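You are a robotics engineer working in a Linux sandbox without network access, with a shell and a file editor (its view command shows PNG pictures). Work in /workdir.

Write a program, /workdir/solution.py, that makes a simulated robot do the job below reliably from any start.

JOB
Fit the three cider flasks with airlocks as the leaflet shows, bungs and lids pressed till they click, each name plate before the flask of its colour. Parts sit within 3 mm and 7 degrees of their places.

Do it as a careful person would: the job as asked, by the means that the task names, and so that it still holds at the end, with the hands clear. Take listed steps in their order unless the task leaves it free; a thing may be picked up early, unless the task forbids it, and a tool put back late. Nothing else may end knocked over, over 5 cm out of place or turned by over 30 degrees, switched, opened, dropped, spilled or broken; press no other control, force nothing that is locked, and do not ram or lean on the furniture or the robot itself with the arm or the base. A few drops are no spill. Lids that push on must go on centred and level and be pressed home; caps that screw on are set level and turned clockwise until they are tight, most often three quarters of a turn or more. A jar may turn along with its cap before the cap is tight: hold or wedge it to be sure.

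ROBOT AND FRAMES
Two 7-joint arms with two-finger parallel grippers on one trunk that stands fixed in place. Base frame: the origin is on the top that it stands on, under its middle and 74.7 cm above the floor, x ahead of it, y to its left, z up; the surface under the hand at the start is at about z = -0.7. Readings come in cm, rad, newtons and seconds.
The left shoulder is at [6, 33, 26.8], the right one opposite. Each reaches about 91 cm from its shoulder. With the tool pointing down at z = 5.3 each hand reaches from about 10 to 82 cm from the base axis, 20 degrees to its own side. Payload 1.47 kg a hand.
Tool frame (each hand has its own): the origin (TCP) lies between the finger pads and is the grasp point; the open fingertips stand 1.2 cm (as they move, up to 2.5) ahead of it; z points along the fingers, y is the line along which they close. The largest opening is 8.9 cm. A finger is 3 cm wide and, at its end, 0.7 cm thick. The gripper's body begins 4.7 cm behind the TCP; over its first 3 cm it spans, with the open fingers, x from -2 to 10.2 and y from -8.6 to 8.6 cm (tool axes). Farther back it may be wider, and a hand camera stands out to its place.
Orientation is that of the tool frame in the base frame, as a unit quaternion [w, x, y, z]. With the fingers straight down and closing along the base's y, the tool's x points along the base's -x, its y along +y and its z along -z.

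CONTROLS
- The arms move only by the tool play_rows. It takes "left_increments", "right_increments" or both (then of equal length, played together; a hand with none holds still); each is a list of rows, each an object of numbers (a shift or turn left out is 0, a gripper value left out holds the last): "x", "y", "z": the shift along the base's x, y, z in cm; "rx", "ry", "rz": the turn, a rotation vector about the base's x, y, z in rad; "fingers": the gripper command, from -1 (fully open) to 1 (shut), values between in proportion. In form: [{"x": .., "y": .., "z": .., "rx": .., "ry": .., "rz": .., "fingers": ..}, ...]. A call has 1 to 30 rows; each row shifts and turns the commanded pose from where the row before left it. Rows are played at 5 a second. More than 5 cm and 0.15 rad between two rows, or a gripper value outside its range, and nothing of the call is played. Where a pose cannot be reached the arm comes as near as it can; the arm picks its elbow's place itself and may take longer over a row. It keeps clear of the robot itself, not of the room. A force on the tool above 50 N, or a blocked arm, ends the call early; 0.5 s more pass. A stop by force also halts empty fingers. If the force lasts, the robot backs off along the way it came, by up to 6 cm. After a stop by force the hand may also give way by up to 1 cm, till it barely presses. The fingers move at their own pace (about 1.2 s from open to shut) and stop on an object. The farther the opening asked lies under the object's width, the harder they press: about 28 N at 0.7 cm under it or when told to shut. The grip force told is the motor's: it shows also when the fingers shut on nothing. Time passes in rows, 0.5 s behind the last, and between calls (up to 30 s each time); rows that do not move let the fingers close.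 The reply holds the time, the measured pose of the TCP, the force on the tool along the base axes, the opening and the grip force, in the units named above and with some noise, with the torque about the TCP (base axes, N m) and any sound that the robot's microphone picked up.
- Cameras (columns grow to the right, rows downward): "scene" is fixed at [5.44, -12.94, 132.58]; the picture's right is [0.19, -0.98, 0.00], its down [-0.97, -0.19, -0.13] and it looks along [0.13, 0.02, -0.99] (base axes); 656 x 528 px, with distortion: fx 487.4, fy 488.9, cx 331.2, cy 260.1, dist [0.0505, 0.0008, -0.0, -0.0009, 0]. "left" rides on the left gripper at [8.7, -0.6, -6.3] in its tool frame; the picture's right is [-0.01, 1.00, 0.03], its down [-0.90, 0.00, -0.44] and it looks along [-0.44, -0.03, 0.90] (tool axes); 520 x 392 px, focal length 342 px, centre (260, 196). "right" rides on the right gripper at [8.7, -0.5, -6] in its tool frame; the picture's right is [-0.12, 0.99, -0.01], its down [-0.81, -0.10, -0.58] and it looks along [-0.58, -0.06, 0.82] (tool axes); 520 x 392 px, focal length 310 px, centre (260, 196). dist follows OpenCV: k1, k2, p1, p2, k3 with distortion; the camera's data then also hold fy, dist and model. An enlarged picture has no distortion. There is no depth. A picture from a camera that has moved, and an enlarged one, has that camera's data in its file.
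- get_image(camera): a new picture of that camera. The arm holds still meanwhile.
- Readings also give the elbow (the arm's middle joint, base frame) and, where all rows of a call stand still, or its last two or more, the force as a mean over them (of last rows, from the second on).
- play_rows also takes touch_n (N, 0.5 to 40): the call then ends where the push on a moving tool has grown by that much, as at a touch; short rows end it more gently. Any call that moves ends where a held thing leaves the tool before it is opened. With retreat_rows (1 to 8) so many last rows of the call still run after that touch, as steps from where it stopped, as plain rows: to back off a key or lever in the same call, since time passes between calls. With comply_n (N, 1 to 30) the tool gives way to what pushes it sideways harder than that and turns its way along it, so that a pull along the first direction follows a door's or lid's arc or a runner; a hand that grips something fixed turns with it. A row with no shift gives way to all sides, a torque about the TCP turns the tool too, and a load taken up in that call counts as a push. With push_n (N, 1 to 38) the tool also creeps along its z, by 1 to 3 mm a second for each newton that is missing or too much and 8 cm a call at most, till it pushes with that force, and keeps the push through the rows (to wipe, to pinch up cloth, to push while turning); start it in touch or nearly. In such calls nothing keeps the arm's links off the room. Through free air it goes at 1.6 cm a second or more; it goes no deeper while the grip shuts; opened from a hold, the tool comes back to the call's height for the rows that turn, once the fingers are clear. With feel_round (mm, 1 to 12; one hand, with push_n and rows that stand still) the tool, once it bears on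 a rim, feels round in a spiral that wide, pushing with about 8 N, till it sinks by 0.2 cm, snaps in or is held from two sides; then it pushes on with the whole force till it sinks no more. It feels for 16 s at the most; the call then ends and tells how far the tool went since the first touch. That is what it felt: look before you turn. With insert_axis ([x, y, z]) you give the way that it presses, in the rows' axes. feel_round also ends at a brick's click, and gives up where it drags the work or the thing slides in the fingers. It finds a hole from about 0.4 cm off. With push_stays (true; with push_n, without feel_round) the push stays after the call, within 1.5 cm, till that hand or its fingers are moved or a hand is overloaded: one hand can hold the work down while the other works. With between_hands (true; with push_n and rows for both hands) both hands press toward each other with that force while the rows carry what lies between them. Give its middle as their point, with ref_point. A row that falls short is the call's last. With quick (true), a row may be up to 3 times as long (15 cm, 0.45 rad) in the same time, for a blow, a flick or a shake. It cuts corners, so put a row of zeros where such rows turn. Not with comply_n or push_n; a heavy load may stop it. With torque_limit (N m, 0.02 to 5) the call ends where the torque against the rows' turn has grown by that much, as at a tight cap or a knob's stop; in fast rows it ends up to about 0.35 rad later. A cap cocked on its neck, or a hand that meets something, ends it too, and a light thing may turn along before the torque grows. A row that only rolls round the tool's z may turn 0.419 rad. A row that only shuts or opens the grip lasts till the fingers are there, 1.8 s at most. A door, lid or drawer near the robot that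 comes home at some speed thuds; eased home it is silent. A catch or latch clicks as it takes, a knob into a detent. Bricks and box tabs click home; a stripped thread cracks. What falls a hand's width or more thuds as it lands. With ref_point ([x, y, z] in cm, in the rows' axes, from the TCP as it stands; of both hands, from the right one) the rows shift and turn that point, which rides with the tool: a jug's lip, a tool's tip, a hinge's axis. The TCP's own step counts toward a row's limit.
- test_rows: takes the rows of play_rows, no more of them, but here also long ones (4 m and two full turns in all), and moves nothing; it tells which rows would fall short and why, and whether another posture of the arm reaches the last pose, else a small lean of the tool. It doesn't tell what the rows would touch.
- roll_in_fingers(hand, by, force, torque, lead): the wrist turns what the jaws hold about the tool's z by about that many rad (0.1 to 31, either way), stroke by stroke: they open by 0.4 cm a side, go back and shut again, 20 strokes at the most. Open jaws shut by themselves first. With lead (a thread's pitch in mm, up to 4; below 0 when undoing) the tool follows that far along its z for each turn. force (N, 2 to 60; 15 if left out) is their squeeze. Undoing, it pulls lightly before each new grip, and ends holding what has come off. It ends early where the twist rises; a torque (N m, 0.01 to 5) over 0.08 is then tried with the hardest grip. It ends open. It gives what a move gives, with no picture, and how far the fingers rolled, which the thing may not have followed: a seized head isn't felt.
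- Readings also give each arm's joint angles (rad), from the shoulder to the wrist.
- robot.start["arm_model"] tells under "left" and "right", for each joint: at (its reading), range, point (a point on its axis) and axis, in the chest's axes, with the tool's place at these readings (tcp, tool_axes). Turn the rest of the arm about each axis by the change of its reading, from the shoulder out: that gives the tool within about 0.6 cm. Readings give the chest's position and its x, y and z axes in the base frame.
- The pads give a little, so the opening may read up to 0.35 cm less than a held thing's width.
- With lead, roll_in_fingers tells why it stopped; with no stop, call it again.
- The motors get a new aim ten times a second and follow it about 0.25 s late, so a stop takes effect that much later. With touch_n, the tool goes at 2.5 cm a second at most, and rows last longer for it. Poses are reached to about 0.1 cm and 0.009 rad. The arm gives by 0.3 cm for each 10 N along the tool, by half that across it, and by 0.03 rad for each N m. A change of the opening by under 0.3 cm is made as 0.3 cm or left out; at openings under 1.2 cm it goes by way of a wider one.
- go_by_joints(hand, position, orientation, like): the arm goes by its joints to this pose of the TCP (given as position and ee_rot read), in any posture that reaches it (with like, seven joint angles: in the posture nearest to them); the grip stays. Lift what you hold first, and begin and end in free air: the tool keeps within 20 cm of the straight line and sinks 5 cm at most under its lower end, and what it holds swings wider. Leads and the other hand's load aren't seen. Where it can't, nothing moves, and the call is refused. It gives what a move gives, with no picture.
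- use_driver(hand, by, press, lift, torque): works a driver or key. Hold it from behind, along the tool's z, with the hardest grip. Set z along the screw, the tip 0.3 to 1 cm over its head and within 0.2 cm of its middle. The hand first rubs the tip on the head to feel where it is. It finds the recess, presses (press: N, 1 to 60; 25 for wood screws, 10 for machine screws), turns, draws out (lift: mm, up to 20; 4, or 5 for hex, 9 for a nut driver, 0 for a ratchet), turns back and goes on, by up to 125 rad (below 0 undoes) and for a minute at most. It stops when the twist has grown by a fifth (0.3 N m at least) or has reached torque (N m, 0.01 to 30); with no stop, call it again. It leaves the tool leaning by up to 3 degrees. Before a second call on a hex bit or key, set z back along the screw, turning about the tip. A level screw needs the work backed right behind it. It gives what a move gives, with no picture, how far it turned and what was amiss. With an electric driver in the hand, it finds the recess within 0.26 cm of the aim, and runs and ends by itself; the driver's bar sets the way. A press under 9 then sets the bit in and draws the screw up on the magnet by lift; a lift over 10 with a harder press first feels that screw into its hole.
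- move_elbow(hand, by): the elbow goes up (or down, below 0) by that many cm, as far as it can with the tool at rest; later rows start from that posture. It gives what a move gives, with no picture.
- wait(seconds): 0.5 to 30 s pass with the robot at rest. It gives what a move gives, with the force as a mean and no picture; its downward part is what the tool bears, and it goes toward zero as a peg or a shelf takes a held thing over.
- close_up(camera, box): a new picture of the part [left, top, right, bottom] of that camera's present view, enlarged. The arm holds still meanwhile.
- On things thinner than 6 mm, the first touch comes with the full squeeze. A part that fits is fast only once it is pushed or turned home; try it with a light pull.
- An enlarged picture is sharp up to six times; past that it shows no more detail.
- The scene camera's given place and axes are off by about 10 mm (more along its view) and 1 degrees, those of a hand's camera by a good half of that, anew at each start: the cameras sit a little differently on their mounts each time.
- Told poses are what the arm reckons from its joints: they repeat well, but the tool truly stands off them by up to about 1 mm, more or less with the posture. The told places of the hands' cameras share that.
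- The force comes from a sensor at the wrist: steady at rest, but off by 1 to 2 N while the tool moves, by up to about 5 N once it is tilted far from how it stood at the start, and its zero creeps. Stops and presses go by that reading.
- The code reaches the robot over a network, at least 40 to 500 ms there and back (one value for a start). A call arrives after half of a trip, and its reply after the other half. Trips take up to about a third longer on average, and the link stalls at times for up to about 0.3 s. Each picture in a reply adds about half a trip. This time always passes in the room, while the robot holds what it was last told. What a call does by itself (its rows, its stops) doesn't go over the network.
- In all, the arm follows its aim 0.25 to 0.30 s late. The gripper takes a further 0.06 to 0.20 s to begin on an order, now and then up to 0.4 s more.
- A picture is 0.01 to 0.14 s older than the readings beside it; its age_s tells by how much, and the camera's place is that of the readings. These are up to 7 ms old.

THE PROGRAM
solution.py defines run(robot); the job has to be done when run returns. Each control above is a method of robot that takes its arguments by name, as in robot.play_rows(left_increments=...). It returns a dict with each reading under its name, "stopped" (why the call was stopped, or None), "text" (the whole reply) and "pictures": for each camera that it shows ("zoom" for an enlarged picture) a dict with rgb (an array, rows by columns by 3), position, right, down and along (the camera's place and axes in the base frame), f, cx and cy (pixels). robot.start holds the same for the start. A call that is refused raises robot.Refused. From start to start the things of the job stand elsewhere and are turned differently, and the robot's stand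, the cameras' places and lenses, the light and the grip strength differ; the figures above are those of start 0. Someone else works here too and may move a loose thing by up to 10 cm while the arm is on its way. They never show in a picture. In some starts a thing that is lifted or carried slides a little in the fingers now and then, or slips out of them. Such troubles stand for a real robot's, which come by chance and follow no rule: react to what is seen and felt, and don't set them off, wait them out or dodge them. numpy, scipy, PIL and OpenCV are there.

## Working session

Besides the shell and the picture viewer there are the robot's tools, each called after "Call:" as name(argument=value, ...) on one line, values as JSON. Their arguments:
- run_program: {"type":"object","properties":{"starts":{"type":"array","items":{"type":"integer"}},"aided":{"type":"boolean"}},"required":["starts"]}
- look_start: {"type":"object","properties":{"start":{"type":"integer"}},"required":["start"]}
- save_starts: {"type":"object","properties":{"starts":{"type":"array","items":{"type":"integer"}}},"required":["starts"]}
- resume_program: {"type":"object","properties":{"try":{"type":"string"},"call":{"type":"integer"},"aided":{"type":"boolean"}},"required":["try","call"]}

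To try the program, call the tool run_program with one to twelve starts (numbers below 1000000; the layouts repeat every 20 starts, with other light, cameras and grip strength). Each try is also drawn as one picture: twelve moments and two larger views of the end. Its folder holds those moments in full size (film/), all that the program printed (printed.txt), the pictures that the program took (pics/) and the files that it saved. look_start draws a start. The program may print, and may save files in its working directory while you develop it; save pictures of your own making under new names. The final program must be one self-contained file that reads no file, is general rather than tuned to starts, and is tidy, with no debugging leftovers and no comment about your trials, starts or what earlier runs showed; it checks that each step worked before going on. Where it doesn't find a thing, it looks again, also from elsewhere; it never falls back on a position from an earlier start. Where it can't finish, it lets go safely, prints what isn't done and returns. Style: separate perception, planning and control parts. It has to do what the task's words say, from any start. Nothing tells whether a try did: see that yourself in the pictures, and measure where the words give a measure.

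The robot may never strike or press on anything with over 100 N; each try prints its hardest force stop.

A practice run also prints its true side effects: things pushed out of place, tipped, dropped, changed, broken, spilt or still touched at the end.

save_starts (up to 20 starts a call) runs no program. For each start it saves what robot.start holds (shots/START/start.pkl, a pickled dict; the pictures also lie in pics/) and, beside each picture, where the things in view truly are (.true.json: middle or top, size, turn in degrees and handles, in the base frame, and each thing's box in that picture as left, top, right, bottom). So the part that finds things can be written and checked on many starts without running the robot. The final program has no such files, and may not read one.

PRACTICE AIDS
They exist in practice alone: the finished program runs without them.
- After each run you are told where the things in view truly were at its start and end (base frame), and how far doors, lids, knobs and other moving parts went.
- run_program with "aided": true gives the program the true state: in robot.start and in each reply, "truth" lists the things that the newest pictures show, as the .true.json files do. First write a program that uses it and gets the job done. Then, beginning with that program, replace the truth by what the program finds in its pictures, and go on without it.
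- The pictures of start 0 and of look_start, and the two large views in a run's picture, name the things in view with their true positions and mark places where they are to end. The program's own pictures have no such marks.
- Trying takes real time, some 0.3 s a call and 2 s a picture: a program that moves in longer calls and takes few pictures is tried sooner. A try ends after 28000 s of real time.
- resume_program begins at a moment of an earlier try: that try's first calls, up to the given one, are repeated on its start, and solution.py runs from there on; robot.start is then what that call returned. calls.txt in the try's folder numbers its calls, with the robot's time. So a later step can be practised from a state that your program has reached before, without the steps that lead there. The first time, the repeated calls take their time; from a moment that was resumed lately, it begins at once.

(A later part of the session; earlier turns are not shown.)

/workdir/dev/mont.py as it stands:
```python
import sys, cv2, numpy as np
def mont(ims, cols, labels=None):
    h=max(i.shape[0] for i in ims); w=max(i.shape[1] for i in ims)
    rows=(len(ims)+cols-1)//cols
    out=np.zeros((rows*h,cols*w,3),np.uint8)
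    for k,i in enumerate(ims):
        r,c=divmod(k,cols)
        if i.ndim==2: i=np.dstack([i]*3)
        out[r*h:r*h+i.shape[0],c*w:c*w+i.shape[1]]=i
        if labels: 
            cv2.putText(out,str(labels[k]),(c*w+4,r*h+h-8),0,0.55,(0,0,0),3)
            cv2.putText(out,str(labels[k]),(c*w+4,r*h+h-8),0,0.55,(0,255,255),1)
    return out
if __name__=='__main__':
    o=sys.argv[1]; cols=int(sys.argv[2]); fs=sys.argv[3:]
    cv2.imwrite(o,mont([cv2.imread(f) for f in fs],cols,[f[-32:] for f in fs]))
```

View /workdir/tmp/m0.jpg

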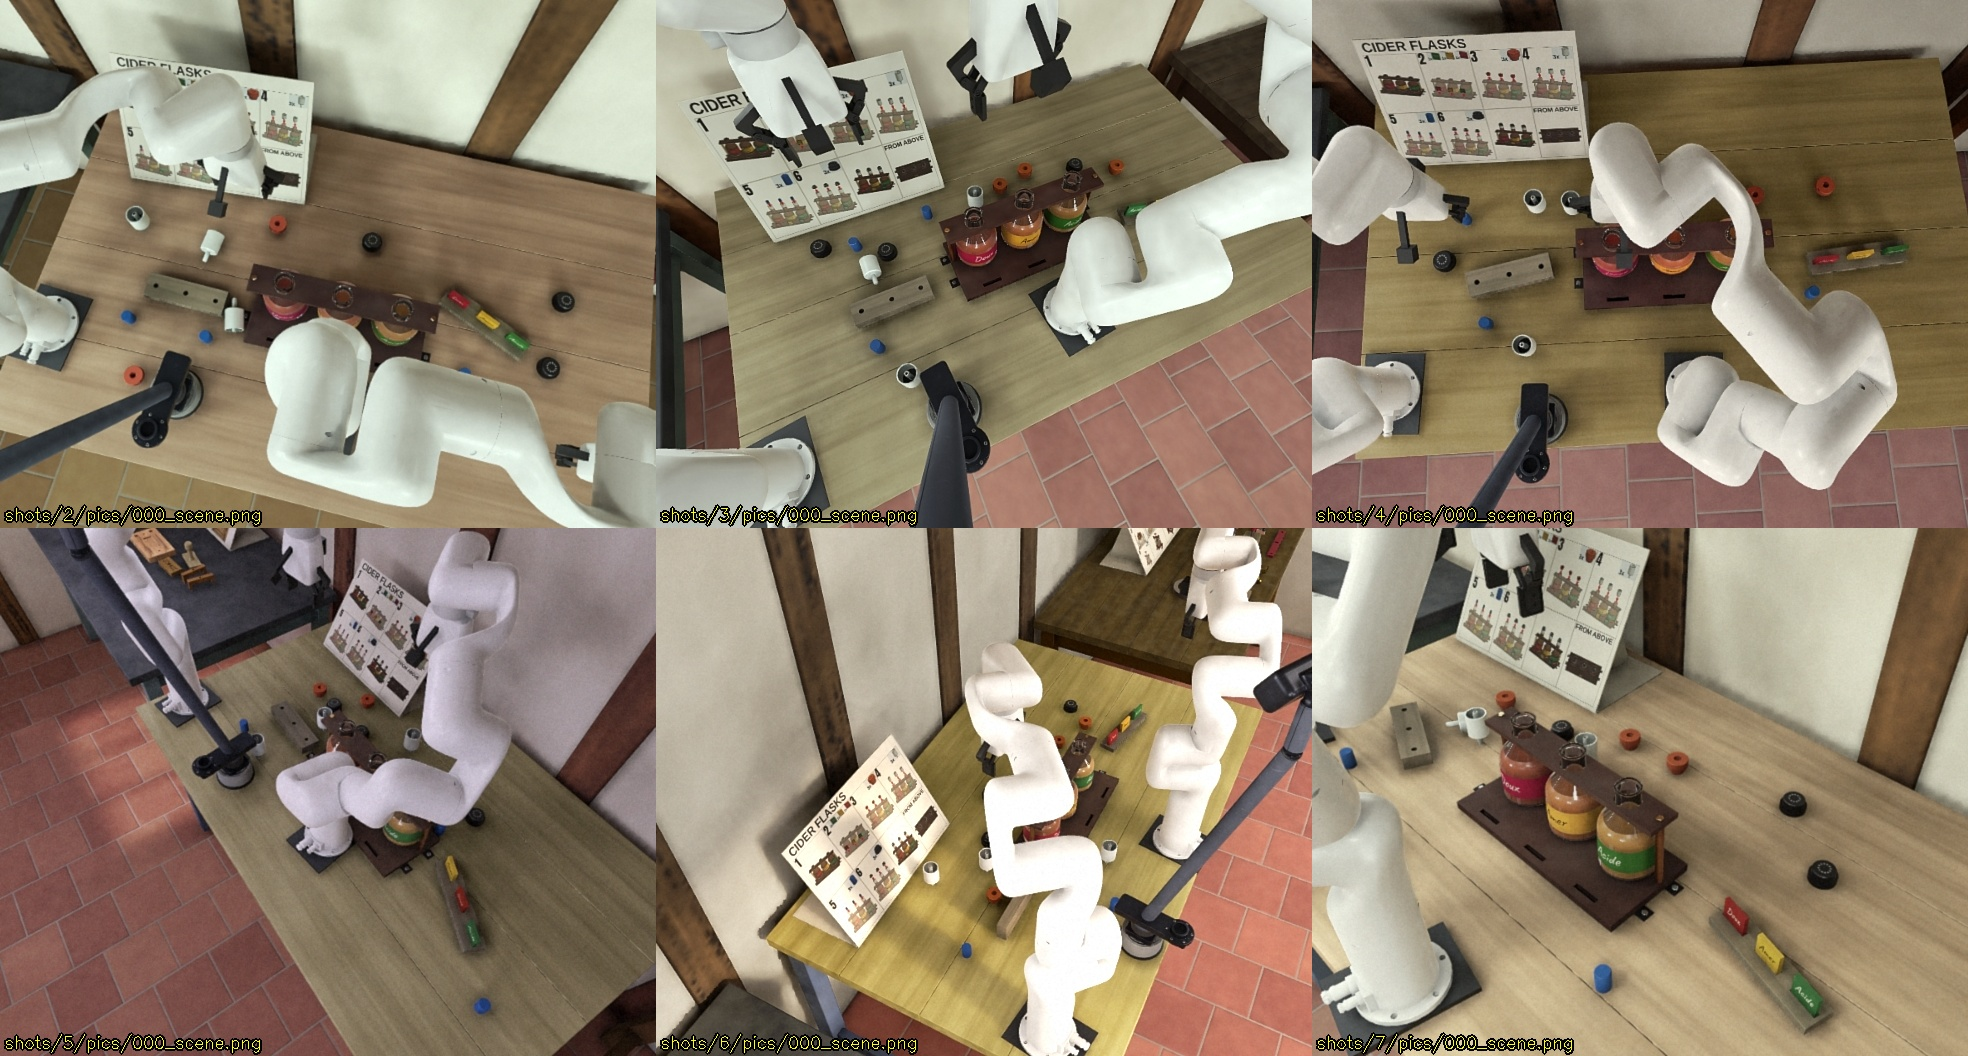

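View /workdir/tmp/m1.jpg

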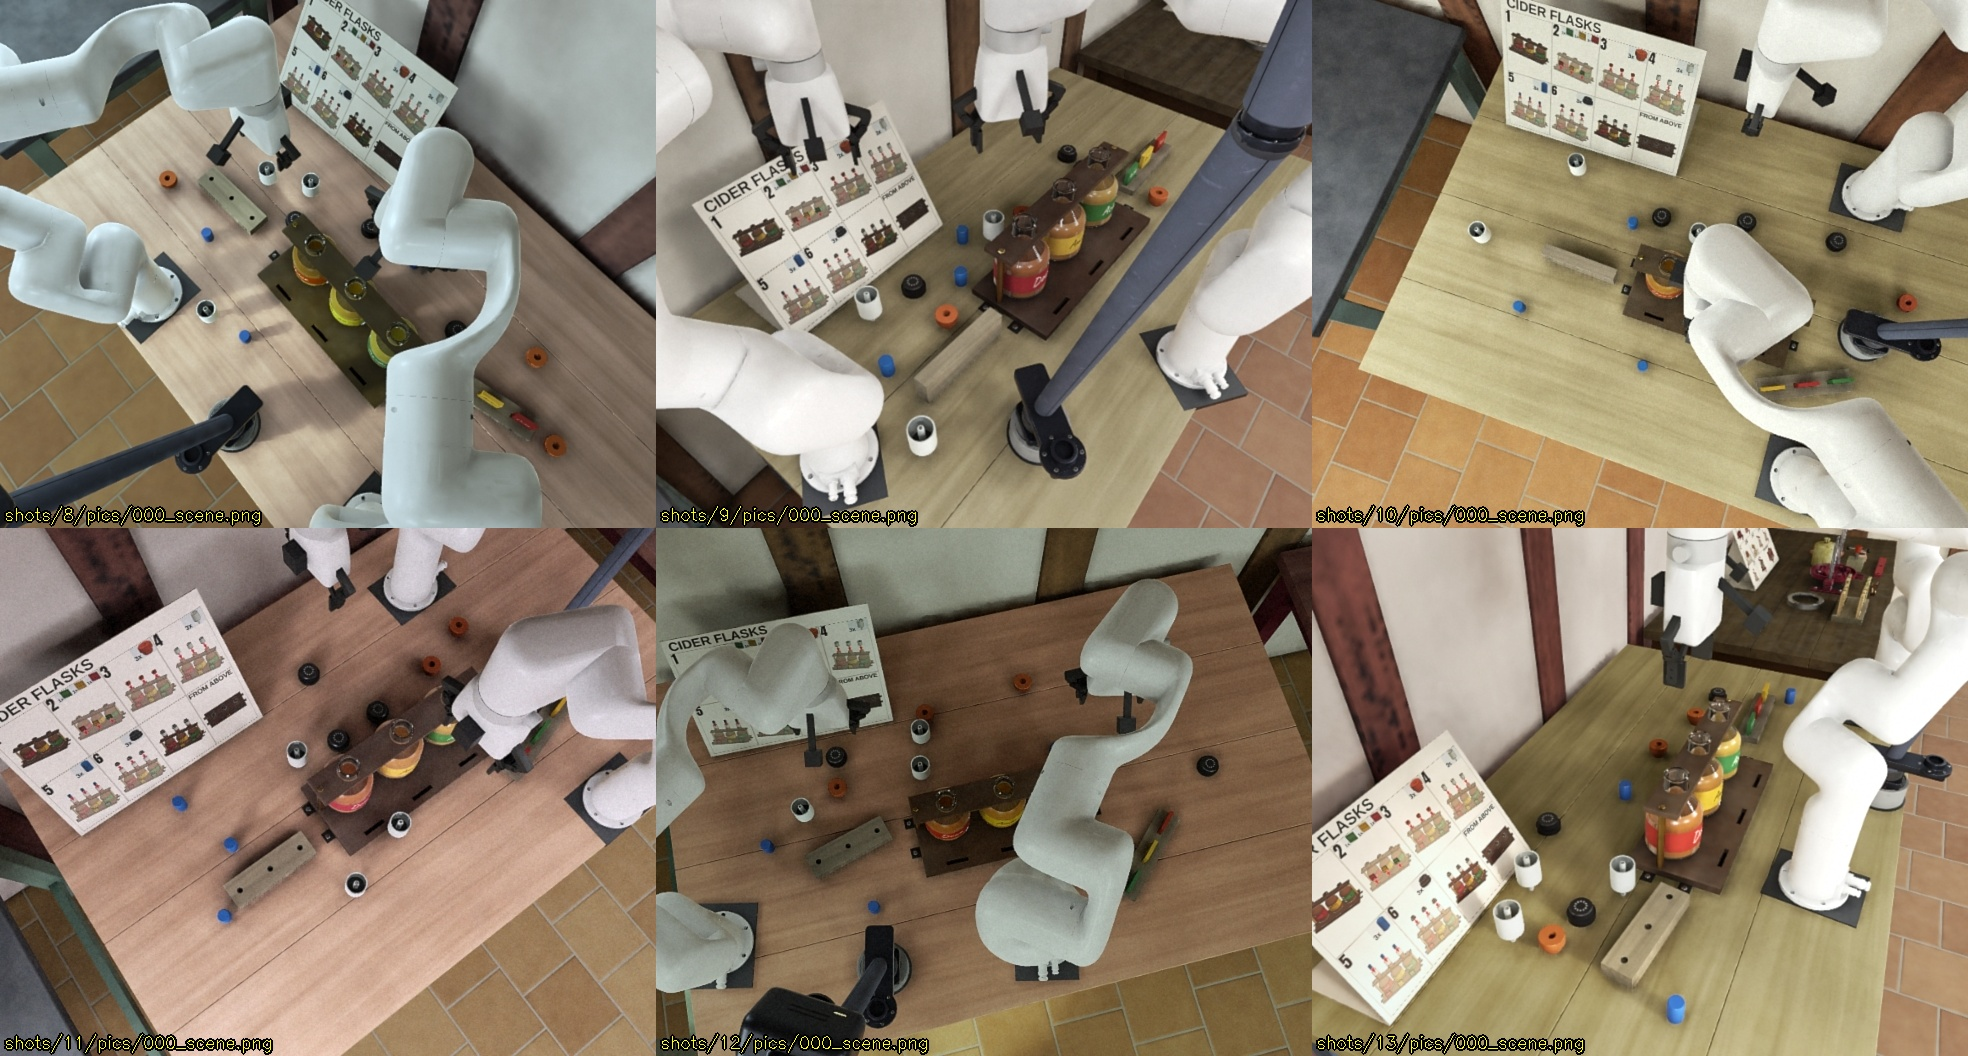

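View /workdir/tmp/m2.jpg

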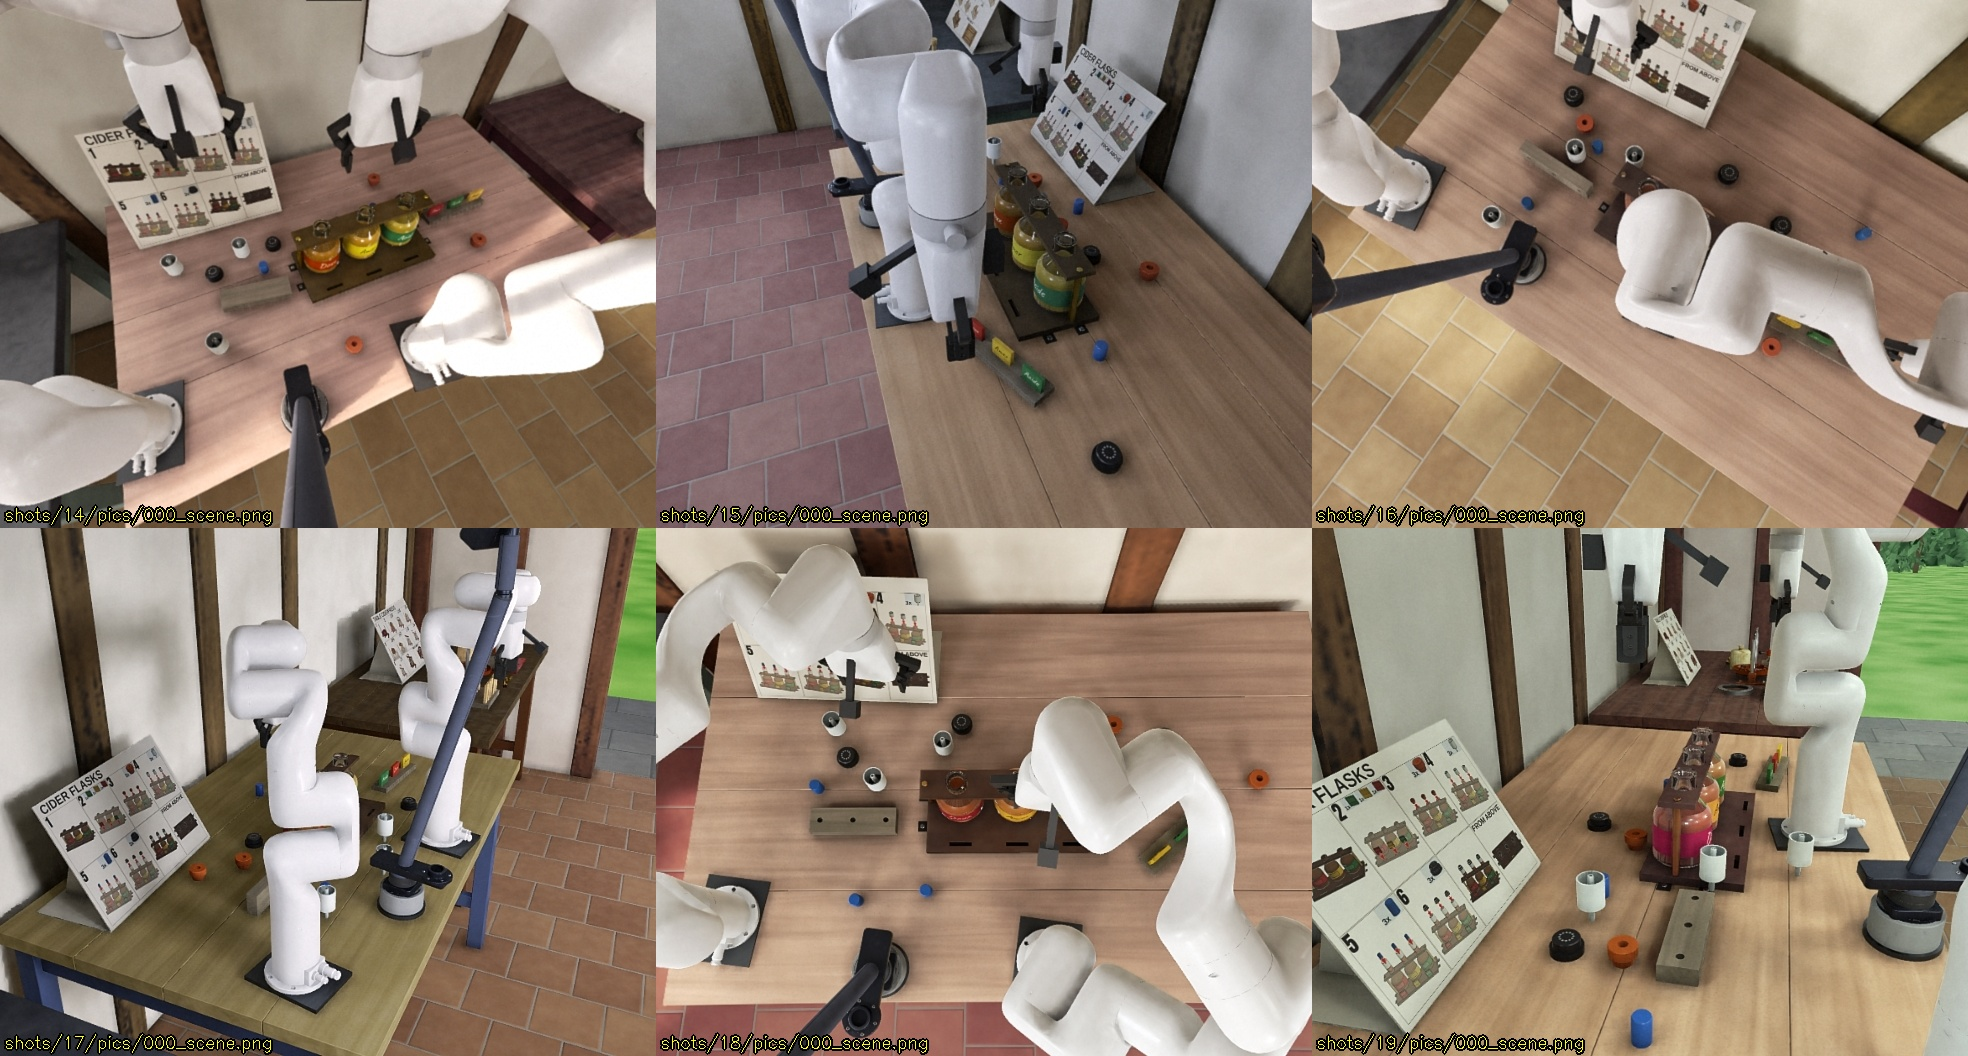

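```bash
cd /workdir; python3 -c "import matplotlib; print(matplotlib.__version__)"; pip list 2>/dev/null | head -50; cat > dev/lay.py <<'E'
import json,glob,cv2,numpy as np,sys
sys.path.insert(0,'dev')
from mont import mont
ims=[]
for s in range(20):
    T={}
    for f in glob.glob(f'shots/{s}/pics/*.true.json'):
        for t in json.load(open(f))['things']:
            T[(t['name'],tuple(t.get('centre',t.get('top',[]))))]=t
    im=np.full((400,480,3),255,np.uint8)
    P=lambda x,y:(int(240-y*2.4),int(300-x*2.4))
    for y in (33,-33): cv2.circle(im,P(6,y),15,(0,0,0),1); cv2.circle(im,P(6,y),int(72*2.4),(200,200,200),1)
    cv2.circle(im,P(0,0),12,(0,0,0),1)
    from collections import Counter
    print(s,dict(Counter(k[0] for k in T)))
    for (n,c),t in T.items():
        col={'airlock cup':(150,150,150),'airlock bell':(255,0,0),'rubber bung':(0,120,255),'airlock lid':(0,0,0),'red name plate':(0,0,255),'yellow name plate':(0,220,220),'green name plate':(0,160,0)}.get(n,(50,100,150))
        a,b=t['size'][:2]; y=np.radians(t['yaw'])
        if 'airlock' in n and 'rest' not in n or 'bung' in n: cv2.circle(im,P(*c[:2]),int(a*1.2),col,-1)
        else:
            pts=[P(c[0]+i*a/2*np.cos(y)-j*b/2*np.sin(y),c[1]+i*a/2*np.sin(y)+j*b/2*np.cos(y)) for i,j in((1,1),(1,-1),(-1,-1),(-1,1))]
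            cv2.polylines(im,[np.array(pts)],True,col,1)
        if t['tilt'] or n not in('airlock cup','airlock bell','rubber bung','airlock lid','airlock rest') and 'plate' not in n and 'block' not in n: print('    ',{k:v for k,v in t.items() if k!='box'})
    print('     ',{n[:12]:(t['size'],t['foot_top_z']) for (n,c),t in T.items() if 'yellow' not in n and 'green' not in n})
    ims.append(im)
cv2.imwrite('tmp/lay.png',mont(ims,4,list(range(20))))
E
python3 dev/lay.py
```

```text
0 {'airlock cup': 3, 'airlock bell': 3, 'red name plate': 1, 'yellow name plate': 1, 'green name plate': 1, 'rubber bung': 3, 'airlock lid': 3, 'airlock rest': 1}
      {'airlock cup': ([4.5, 4.5, 8.3], [-0.7, 7.7]), 'airlock bell': ([2.7, 2.7, 3.8], [-0.7, 3.2]), 'red name pla': ([5.1, 0.9, 4.9], [0.0, 4.9]), 'rubber bung': ([4.5, 4.3, 3.2], [-0.7, 2.5]), 'airlock lid': ([5.3, 5.3, 2.6], [-0.7, 2.0]), 'airlock rest': ([20.1, 6.0, 3.0], [-0.7, 2.3])}
1 {'airlock cup': 3, 'airlock bell': 3, 'red name plate': 1, 'green name plate': 1, 'rubber bung': 3, 'airlock lid': 3, 'slotted block': 1}
      {'airlock cup': ([3.9, 3.9, 7.2], [-0.8, 6.4]), 'airlock bell': ([2.3, 2.3, 3.3], [-0.8, 2.6]), 'red name pla': ([4.4, 0.7, 4.3], [-0.2, 4.0]), 'rubber bung': ([3.9, 3.7, 2.8], [-0.8, 2.0]), 'airlock lid': ([4.6, 4.6, 2.3], [-0.8, 1.5]), 'slotted bloc': ([20.2, 4.8, 1.5], [-0.8, 0.7])}
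2 {'airlock cup': 3, 'airlock bell': 3, 'red name plate': 1, 'yellow name plate': 1, 'green name plate': 1, 'rubber bung': 3, 'airlock lid': 3, 'leaflet': 1}
     {'name': 'airlock cup', 'centre': [33.4, 4.7, 1.5], 'size': [4.1, 4.1, 7.7], 'yaw': 88.0, 'tilt': 90, 'foot_top_z': [-1.4, 4.4]}
     {'name': 'airlock cup', 'centre': [19.7, -6.1, 1.5], 'size': [4.1, 4.1, 7.7], 'yaw': 109.0, 'tilt': 90, 'foot_top_z': [-1.4, 4.4]}
     {'name': 'leaflet', 'centre': [57.8, 10.0, 13.2], 'size': [43.4, 19.9, 27.4], 'yaw': -82.0, 'tilt': 0, 'foot_top_z': [-0.5, 26.9]}
      {'airlock cup': ([4.1, 4.1, 7.7], [-1.4, 4.4]), 'airlock bell': ([2.5, 2.5, 3.5], [-0.5, 3.1]), 'red name pla': ([4.7, 0.8, 4.5], [0.1, 4.6]), 'rubber bung': ([4.1, 3.9, 3.0], [-0.5, 2.5]), 'airlock lid': ([4.9, 4.9, 2.4], [-0.5, 1.9]), 'leaflet': ([43.4, 19.9, 27.4], [-0.5, 26.9])}
3 {'airlock cup': 3, 'airlock bell': 3, 'green name plate': 1, 'rubber bung': 3, 'airlock lid': 3, 'airlock rest': 1, 'leaflet': 1}
     {'name': 'airlock cup', 'centre': [37.2, 3.6, 1.8], 'size': [4.0, 4.0, 7.5], 'yaw': -94.0, 'tilt': 90, 'foot_top_z': [-1.0, 4.7]}
     {'name': 'leaflet', 'centre': [65.8, -1.6, 14.2], 'size': [45.4, 20.8, 28.7], 'yaw': -96.0, 'tilt': 0, 'foot_top_z': [-0.1, 28.6]}
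      {'airlock cup': ([4.0, 4.0, 7.5], [-1.0, 4.7]), 'airlock bell': ([2.4, 2.4, 3.5], [-0.1, 3.3]), 'rubber bung': ([4.0, 3.8, 2.9], [-0.1, 2.8]), 'airlock lid': ([4.8, 4.8, 2.4], [-0.1, 2.2]), 'airlock rest': ([18.1, 5.4, 2.7], [-0.1, 2.6]), 'leaflet': ([45.4, 20.8, 28.7], [-0.1, 28.6])}
4 {'airlock cup': 3, 'airlock bell': 3, 'red name plate': 1, 'yellow name plate': 1, 'green name plate': 1, 'rubber bung': 3, 'airlock lid': 3, 'airlock rest': 1}
      {'airlock cup': ([4.3, 4.3, 7.9], [-0.5, 7.4]), 'airlock bell': ([2.5, 2.5, 3.7], [-0.5, 3.1]), 'red name pla': ([4.9, 0.8, 4.7], [0.1, 4.8]), 'rubber bung': ([4.3, 4.1, 3.0], [-0.5, 2.5]), 'airlock lid': ([5.0, 5.0, 2.5], [-0.5, 2.0]), 'airlock rest': ([19.1, 5.7, 2.8], [-0.5, 2.3])}
5 {'airlock cup': 3, 'airlock bell': 3, 'red name plate': 1, 'yellow name plate': 1, 'green name plate': 1, 'rubber bung': 3, 'airlock lid': 3, 'airlock rest': 1}
      {'airlock cup': ([4.3, 4.3, 8.1], [-0.7, 7.4]), 'airlock bell': ([2.6, 2.6, 3.7], [-0.7, 3.0]), 'red name pla': ([5.0, 0.8, 4.8], [-0.1, 4.7]), 'rubber bung': ([4.3, 4.1, 3.1], [-0.7, 2.4]), 'airlock lid': ([5.1, 5.1, 2.5], [-0.7, 1.8]), 'airlock rest': ([19.5, 5.8, 2.9], [-0.7, 2.2])}
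6 {'airlock cup': 3, 'airlock bell': 3, 'red name plate': 1, 'yellow name plate': 1, 'green name plate': 1, 'rubber bung': 3, 'airlock lid': 3, 'airlock rest': 1}
     {'name': 'airlock rest', 'centre': [29.2, 10.0, 2.3], 'size': [17.6, 5.3, 2.6], 'yaw': -83.0, 'tilt': 90, 'foot_top_z': [-0.3, 5.0]}
      {'airlock cup': ([3.9, 3.9, 7.3], [-0.3, 7.0]), 'airlock bell': ([2.3, 2.3, 3.4], [-0.3, 3.1]), 'red name pla': ([4.5, 0.8, 4.3], [0.3, 4.6]), 'rubber bung': ([3.9, 3.7, 2.8], [-0.3, 2.5]), 'airlock lid': ([4.7, 4.7, 2.3], [-0.3, 2.0]), 'airlock rest': ([17.6, 5.3, 2.6], [-0.3, 5.0])}
7 {'airlock cup': 3, 'airlock bell': 2, 'red name plate': 1, 'yellow name plate': 1, 'green name plate': 1, 'rubber bung': 3, 'airlock lid': 3, 'airlock rest': 1, 'leaflet': 1}
     {'name': 'airlock cup', 'centre': [36.0, 15.4, 1.1], 'size': [3.9, 3.9, 7.3], 'yaw': 71.0, 'tilt': 90, 'foot_top_z': [-1.7, 3.8]}
     {'name': 'leaflet', 'centre': [63.8, 30.2, 13.5], 'size': [45.4, 20.8, 28.7], 'yaw': -76.0, 'tilt': 0, 'foot_top_z': [-0.9, 27.8]}
      {'airlock cup': ([3.9, 3.9, 7.3], [-0.9, 6.4]), 'airlock bell': ([2.3, 2.3, 3.4], [-0.9, 2.5]), 'red name pla': ([4.5, 0.7, 4.3], [-0.3, 4.0]), 'rubber bung': ([3.9, 3.7, 2.8], [-0.9, 1.9]), 'airlock lid': ([4.6, 4.6, 2.3], [-0.9, 1.4]), 'airlock rest': ([17.5, 5.2, 2.6], [-0.9, 1.7]), 'leaflet': ([45.4, 20.8, 28.7], [-0.9, 27.8])}
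8 {'airlock cup': 3, 'airlock bell': 3, 'red name plate': 1, 'yellow name plate': 1, 'green name plate': 1, 'rubber bung': 3, 'airlock lid': 3, 'airlock rest': 1}
      {'airlock cup': ([4.0, 4.0, 7.5], [-0.1, 7.4]), 'airlock bell': ([2.4, 2.4, 3.5], [-0.1, 3.3]), 'red name pla': ([4.6, 0.8, 4.4], [0.4, 4.9]), 'rubber bung': ([4.0, 3.8, 2.9], [-0.1, 2.7]), 'airlock lid': ([4.8, 4.8, 2.4], [-0.1, 2.2]), 'airlock rest': ([18.1, 5.4, 2.7], [-0.1, 2.5])}
9 {'airlock cup': 3, 'airlock bell': 3, 'red name plate': 1, 'yellow name plate': 1, 'green name plate': 1, 'rubber bung': 3, 'airlock lid': 3, 'leaflet': 1}
     {'name': 'leaflet', 'centre': [50.7, 27.2, 13.5], 'size': [42.9, 19.7, 27.1], 'yaw': -56.0, 'tilt': 0, 'foot_top_z': [0.0, 27.0]}
      {'airlock cup': ([4.5, 4.5, 8.4], [0.0, 8.4]), 'airlock bell': ([2.7, 2.7, 3.9], [0.0, 3.9]), 'red name pla': ([5.2, 0.9, 5.0], [0.6, 5.6]), 'rubber bung': ([4.5, 4.3, 3.2], [0.0, 3.2]), 'airlock lid': ([5.4, 5.4, 2.6], [0.0, 2.6]), 'leaflet': ([42.9, 19.7, 27.1], [0.0, 27.0])}
10 {'airlock cup': 3, 'airlock bell': 3, 'red name plate': 1, 'yellow name plate': 1, 'green name plate': 1, 'airlock lid': 3, 'rubber bung': 2, 'airlock rest': 1, 'slotted block': 1}
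     {'name': 'airlock rest', 'centre': [65.1, 4.7, 2.2], 'size': [17.5, 5.2, 2.6], 'yaw': 178.0, 'tilt': 90, 'foot_top_z': [-0.4, 4.8]}
      {'airlock cup': ([3.9, 3.9, 7.3], [-0.4, 6.8]), 'airlock bell': ([2.3, 2.3, 3.4], [-0.4, 2.9]), 'red name pla': ([4.5, 0.7, 4.3], [0.1, 4.4]), 'airlock lid': ([4.6, 4.6, 2.3], [-0.4, 1.9]), 'rubber bung': ([3.9, 3.7, 2.8], [-0.4, 2.4]), 'airlock rest': ([17.5, 5.2, 2.6], [-0.4, 4.8]), 'slotted bloc': ([20.3, 4.8, 1.5], [-0.4, 1.1])}
11 {'airlock cup': 3, 'airlock bell': 3, 'red name plate': 1, 'yellow name plate': 1, 'green name plate': 1, 'rubber bung': 2, 'airlock lid': 3}
      {'airlock cup': ([4.2, 4.2, 7.9], [0.0, 7.9]), 'airlock bell': ([2.5, 2.5, 3.6], [0.0, 3.6]), 'red name pla': ([4.9, 0.8, 4.6], [0.6, 5.2]), 'rubber bung': ([4.2, 4.0, 3.0], [0.0, 3.0]), 'airlock lid': ([5.0, 5.0, 2.5], [0.0, 2.5])}
12 {'airlock cup': 3, 'airlock bell': 3, 'red name plate': 1, 'yellow name plate': 1, 'green name plate': 1, 'rubber bung': 3, 'airlock lid': 3, 'leaflet': 1}
     {'name': 'leaflet', 'centre': [59.6, 20.5, 12.5], 'size': [40.7, 18.7, 25.7], 'yaw': -79.0, 'tilt': 0, 'foot_top_z': [-0.4, 25.3]}
      {'airlock cup': ([4.0, 4.0, 7.4], [-0.4, 7.0]), 'airlock bell': ([2.4, 2.4, 3.4], [-0.4, 3.0]), 'red name pla': ([4.5, 0.8, 4.4], [0.2, 4.5]), 'rubber bung': ([4.0, 3.8, 2.8], [-0.4, 2.5]), 'airlock lid': ([4.7, 4.7, 2.3], [-0.4, 1.9]), 'leaflet': ([40.7, 18.7, 25.7], [-0.4, 25.3])}
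13 {'airlock cup': 3, 'airlock bell': 3, 'red name plate': 1, 'yellow name plate': 1, 'green name plate': 1, 'rubber bung': 3, 'airlock lid': 3, 'slotted block': 1}
      {'airlock cup': ([4.4, 4.4, 8.2], [-0.3, 7.9]), 'airlock bell': ([2.6, 2.6, 3.8], [-0.3, 3.5]), 'red name pla': ([5.0, 0.8, 4.8], [0.3, 5.2]), 'rubber bung': ([4.4, 4.2, 3.2], [-0.3, 2.9]), 'airlock lid': ([5.2, 5.2, 2.6], [-0.3, 2.3]), 'slotted bloc': ([22.9, 5.5, 1.7], [-0.3, 1.4])}
14 {}
      {}
15 {'airlock bell': 3, 'red name plate': 1, 'airlock cup': 1, 'yellow name plate': 1, 'green name plate': 1, 'rubber bung': 3, 'airlock lid': 3, 'leaflet': 1, 'slotted block': 1}
     {'name': 'leaflet', 'centre': [64.4, 15.6, 13.4], 'size': [43.3, 19.9, 27.4], 'yaw': -82.0, 'tilt': 0, 'foot_top_z': [-0.2, 27.1]}
      {'airlock bell': ([2.6, 2.6, 3.8], [-0.2, 3.5]), 'red name pla': ([5.0, 0.8, 4.8], [0.4, 5.2]), 'airlock cup': ([4.4, 4.4, 8.2], [-0.2, 7.9]), 'rubber bung': ([4.4, 4.2, 3.1], [-0.2, 2.9]), 'airlock lid': ([5.2, 5.2, 2.6], [-0.2, 2.3]), 'leaflet': ([43.3, 19.9, 27.4], [-0.2, 27.1]), 'slotted bloc': ([22.8, 5.4, 1.7], [-0.2, 1.4])}
16 {'airlock cup': 3, 'airlock bell': 3, 'red name plate': 1, 'yellow name plate': 1, 'green name plate': 1, 'rubber bung': 3, 'airlock lid': 3, 'leaflet': 1}
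     {'name': 'leaflet', 'centre': [58.2, -7.5, 12.4], 'size': [41.5, 19.0, 26.2], 'yaw': -95.0, 'tilt': 0, 'foot_top_z': [-0.7, 25.5]}
      {'airlock cup': ([4.2, 4.2, 7.8], [-0.7, 7.1]), 'airlock bell': ([2.5, 2.5, 3.6], [-0.7, 2.9]), 'red name pla': ([4.8, 0.8, 4.6], [-0.1, 4.5]), 'rubber bung': ([4.2, 4.0, 3.0], [-0.7, 2.3]), 'airlock lid': ([5.0, 5.0, 2.5], [-0.7, 1.7]), 'leaflet': ([41.5, 19.0, 26.2], [-0.7, 25.5])}
17 {'airlock cup': 3, 'airlock bell': 3, 'red name plate': 1, 'yellow name plate': 1, 'green name plate': 1, 'rubber bung': 3, 'airlock lid': 3, 'airlock rest': 1}
     {'name': 'airlock rest', 'centre': [27.0, 12.6, 1.8], 'size': [18.4, 5.5, 2.7], 'yaw': -83.0, 'tilt': 90, 'foot_top_z': [-0.9, 4.6]}
      {'airlock cup': ([4.1, 4.1, 7.6], [-0.9, 6.7]), 'airlock bell': ([2.4, 2.4, 3.5], [-0.9, 2.6]), 'red name pla': ([4.7, 0.8, 4.5], [-0.3, 4.2]), 'rubber bung': ([4.1, 3.9, 2.9], [-0.9, 2.0]), 'airlock lid': ([4.9, 4.9, 2.4], [-0.9, 1.5]), 'airlock rest': ([18.4, 5.5, 2.7], [-0.9, 4.6])}
18 {'airlock cup': 3, 'airlock bell': 3, 'red name plate': 1, 'yellow name plate': 1, 'green name plate': 1, 'rubber bung': 3, 'airlock lid': 3, 'leaflet': 1}
     {'name': 'leaflet', 'centre': [66.1, 19.9, 12.6], 'size': [40.9, 18.8, 25.9], 'yaw': -84.0, 'tilt': 0, 'foot_top_z': [-0.3, 25.5]}
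      {'airlock cup': ([4.1, 4.1, 7.6], [-0.3, 7.2]), 'airlock bell': ([2.4, 2.4, 3.5], [-0.3, 3.1]), 'red name pla': ([4.6, 0.8, 4.5], [0.2, 4.7]), 'rubber bung': ([4.1, 3.9, 2.9], [-0.3, 2.6]), 'airlock lid': ([4.8, 4.8, 2.4], [-0.3, 2.0]), 'leaflet': ([40.9, 18.8, 25.9], [-0.3, 25.5])}
19 {'airlock cup': 3, 'airlock bell': 3, 'red name plate': 1, 'yellow name plate': 1, 'green name plate': 1, 'rubber bung': 3, 'airlock lid': 3, 'slotted block': 1}
      {'airlock cup': ([4.2, 4.2, 7.9], [-0.8, 7.1]), 'airlock bell': ([2.5, 2.5, 3.6], [-0.8, 2.8]), 'red name pla': ([4.8, 0.8, 4.6], [-0.2, 4.5]), 'rubber bung': ([4.2, 4.0, 3.0], [-0.8, 2.2]), 'airlock lid': ([5.0, 5.0, 2.5], [-0.8, 1.7]), 'slotted bloc': ([22.0, 5.2, 1.6], [-0.8, 0.8])}Traceback (most recent call last):
  File "<string>", line 1, in <module>
    import matplotlib; print(matplotlib.__version__)
    ^^^^^^^^^^^^^^^^^
ModuleNotFoundError: No module named 'matplotlib'
```

View /workdir/tmp/lay.png

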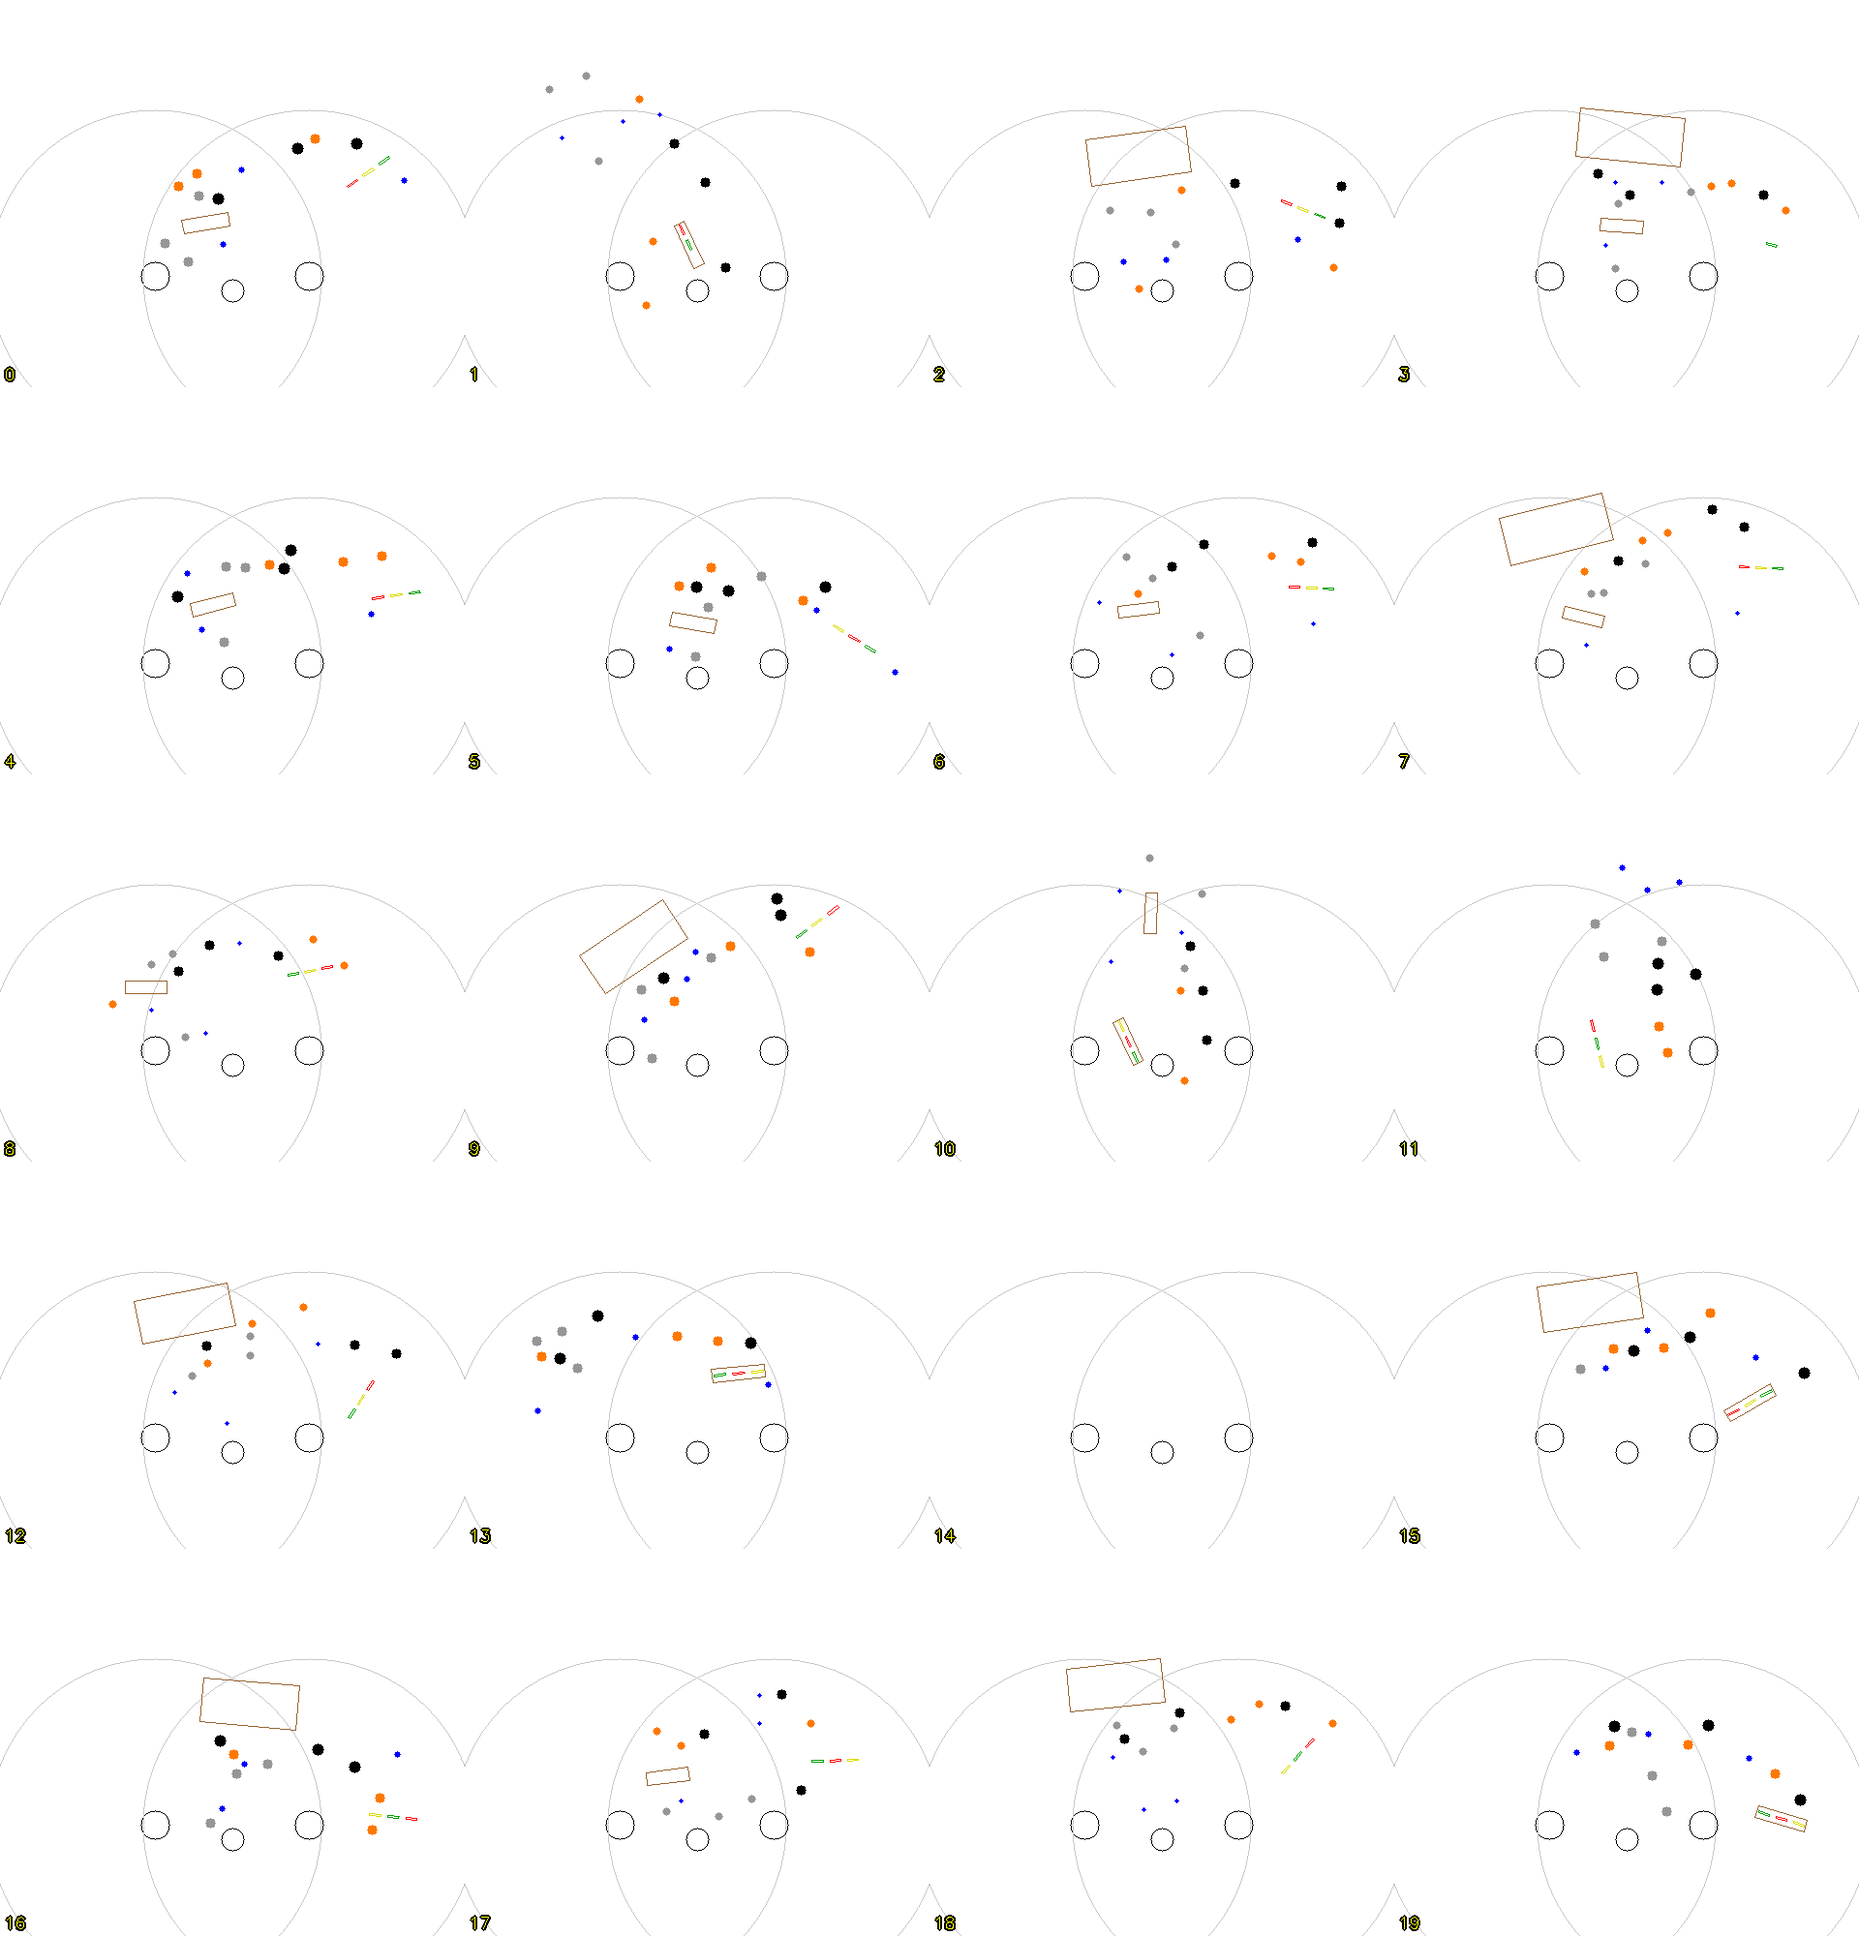

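```bash
cd /workdir; cat > solution.py <<'E'
import numpy as np
def run(robot):
    print([a for a in dir(robot) if not a.startswith('_')])
    print(robot.start.get('truth'))
    p=robot.start['pictures']['scene']['position']
    if abs(p[1]-72)<5:
        boxes=[[115,55,215,135],[205,70,305,150],[115,120,215,200],[205,125,305,205]]
    else:
        boxes=[[130,150,290,280],[140,230,280,340],[250,230,390,340],[230,310,380,420],[390,360,520,510],[300,190,390,260],[450,250,540,370],[60,160,190,250]]
    for b in boxes:
        r=robot.close_up(camera='scene',box=b)
    print(r['text']); print({k:(v if k!='rgb' else v.shape) for k,v in r['pictures']['zoom'].items()})
    print(r.keys())
E
```

```text
(no output)
```

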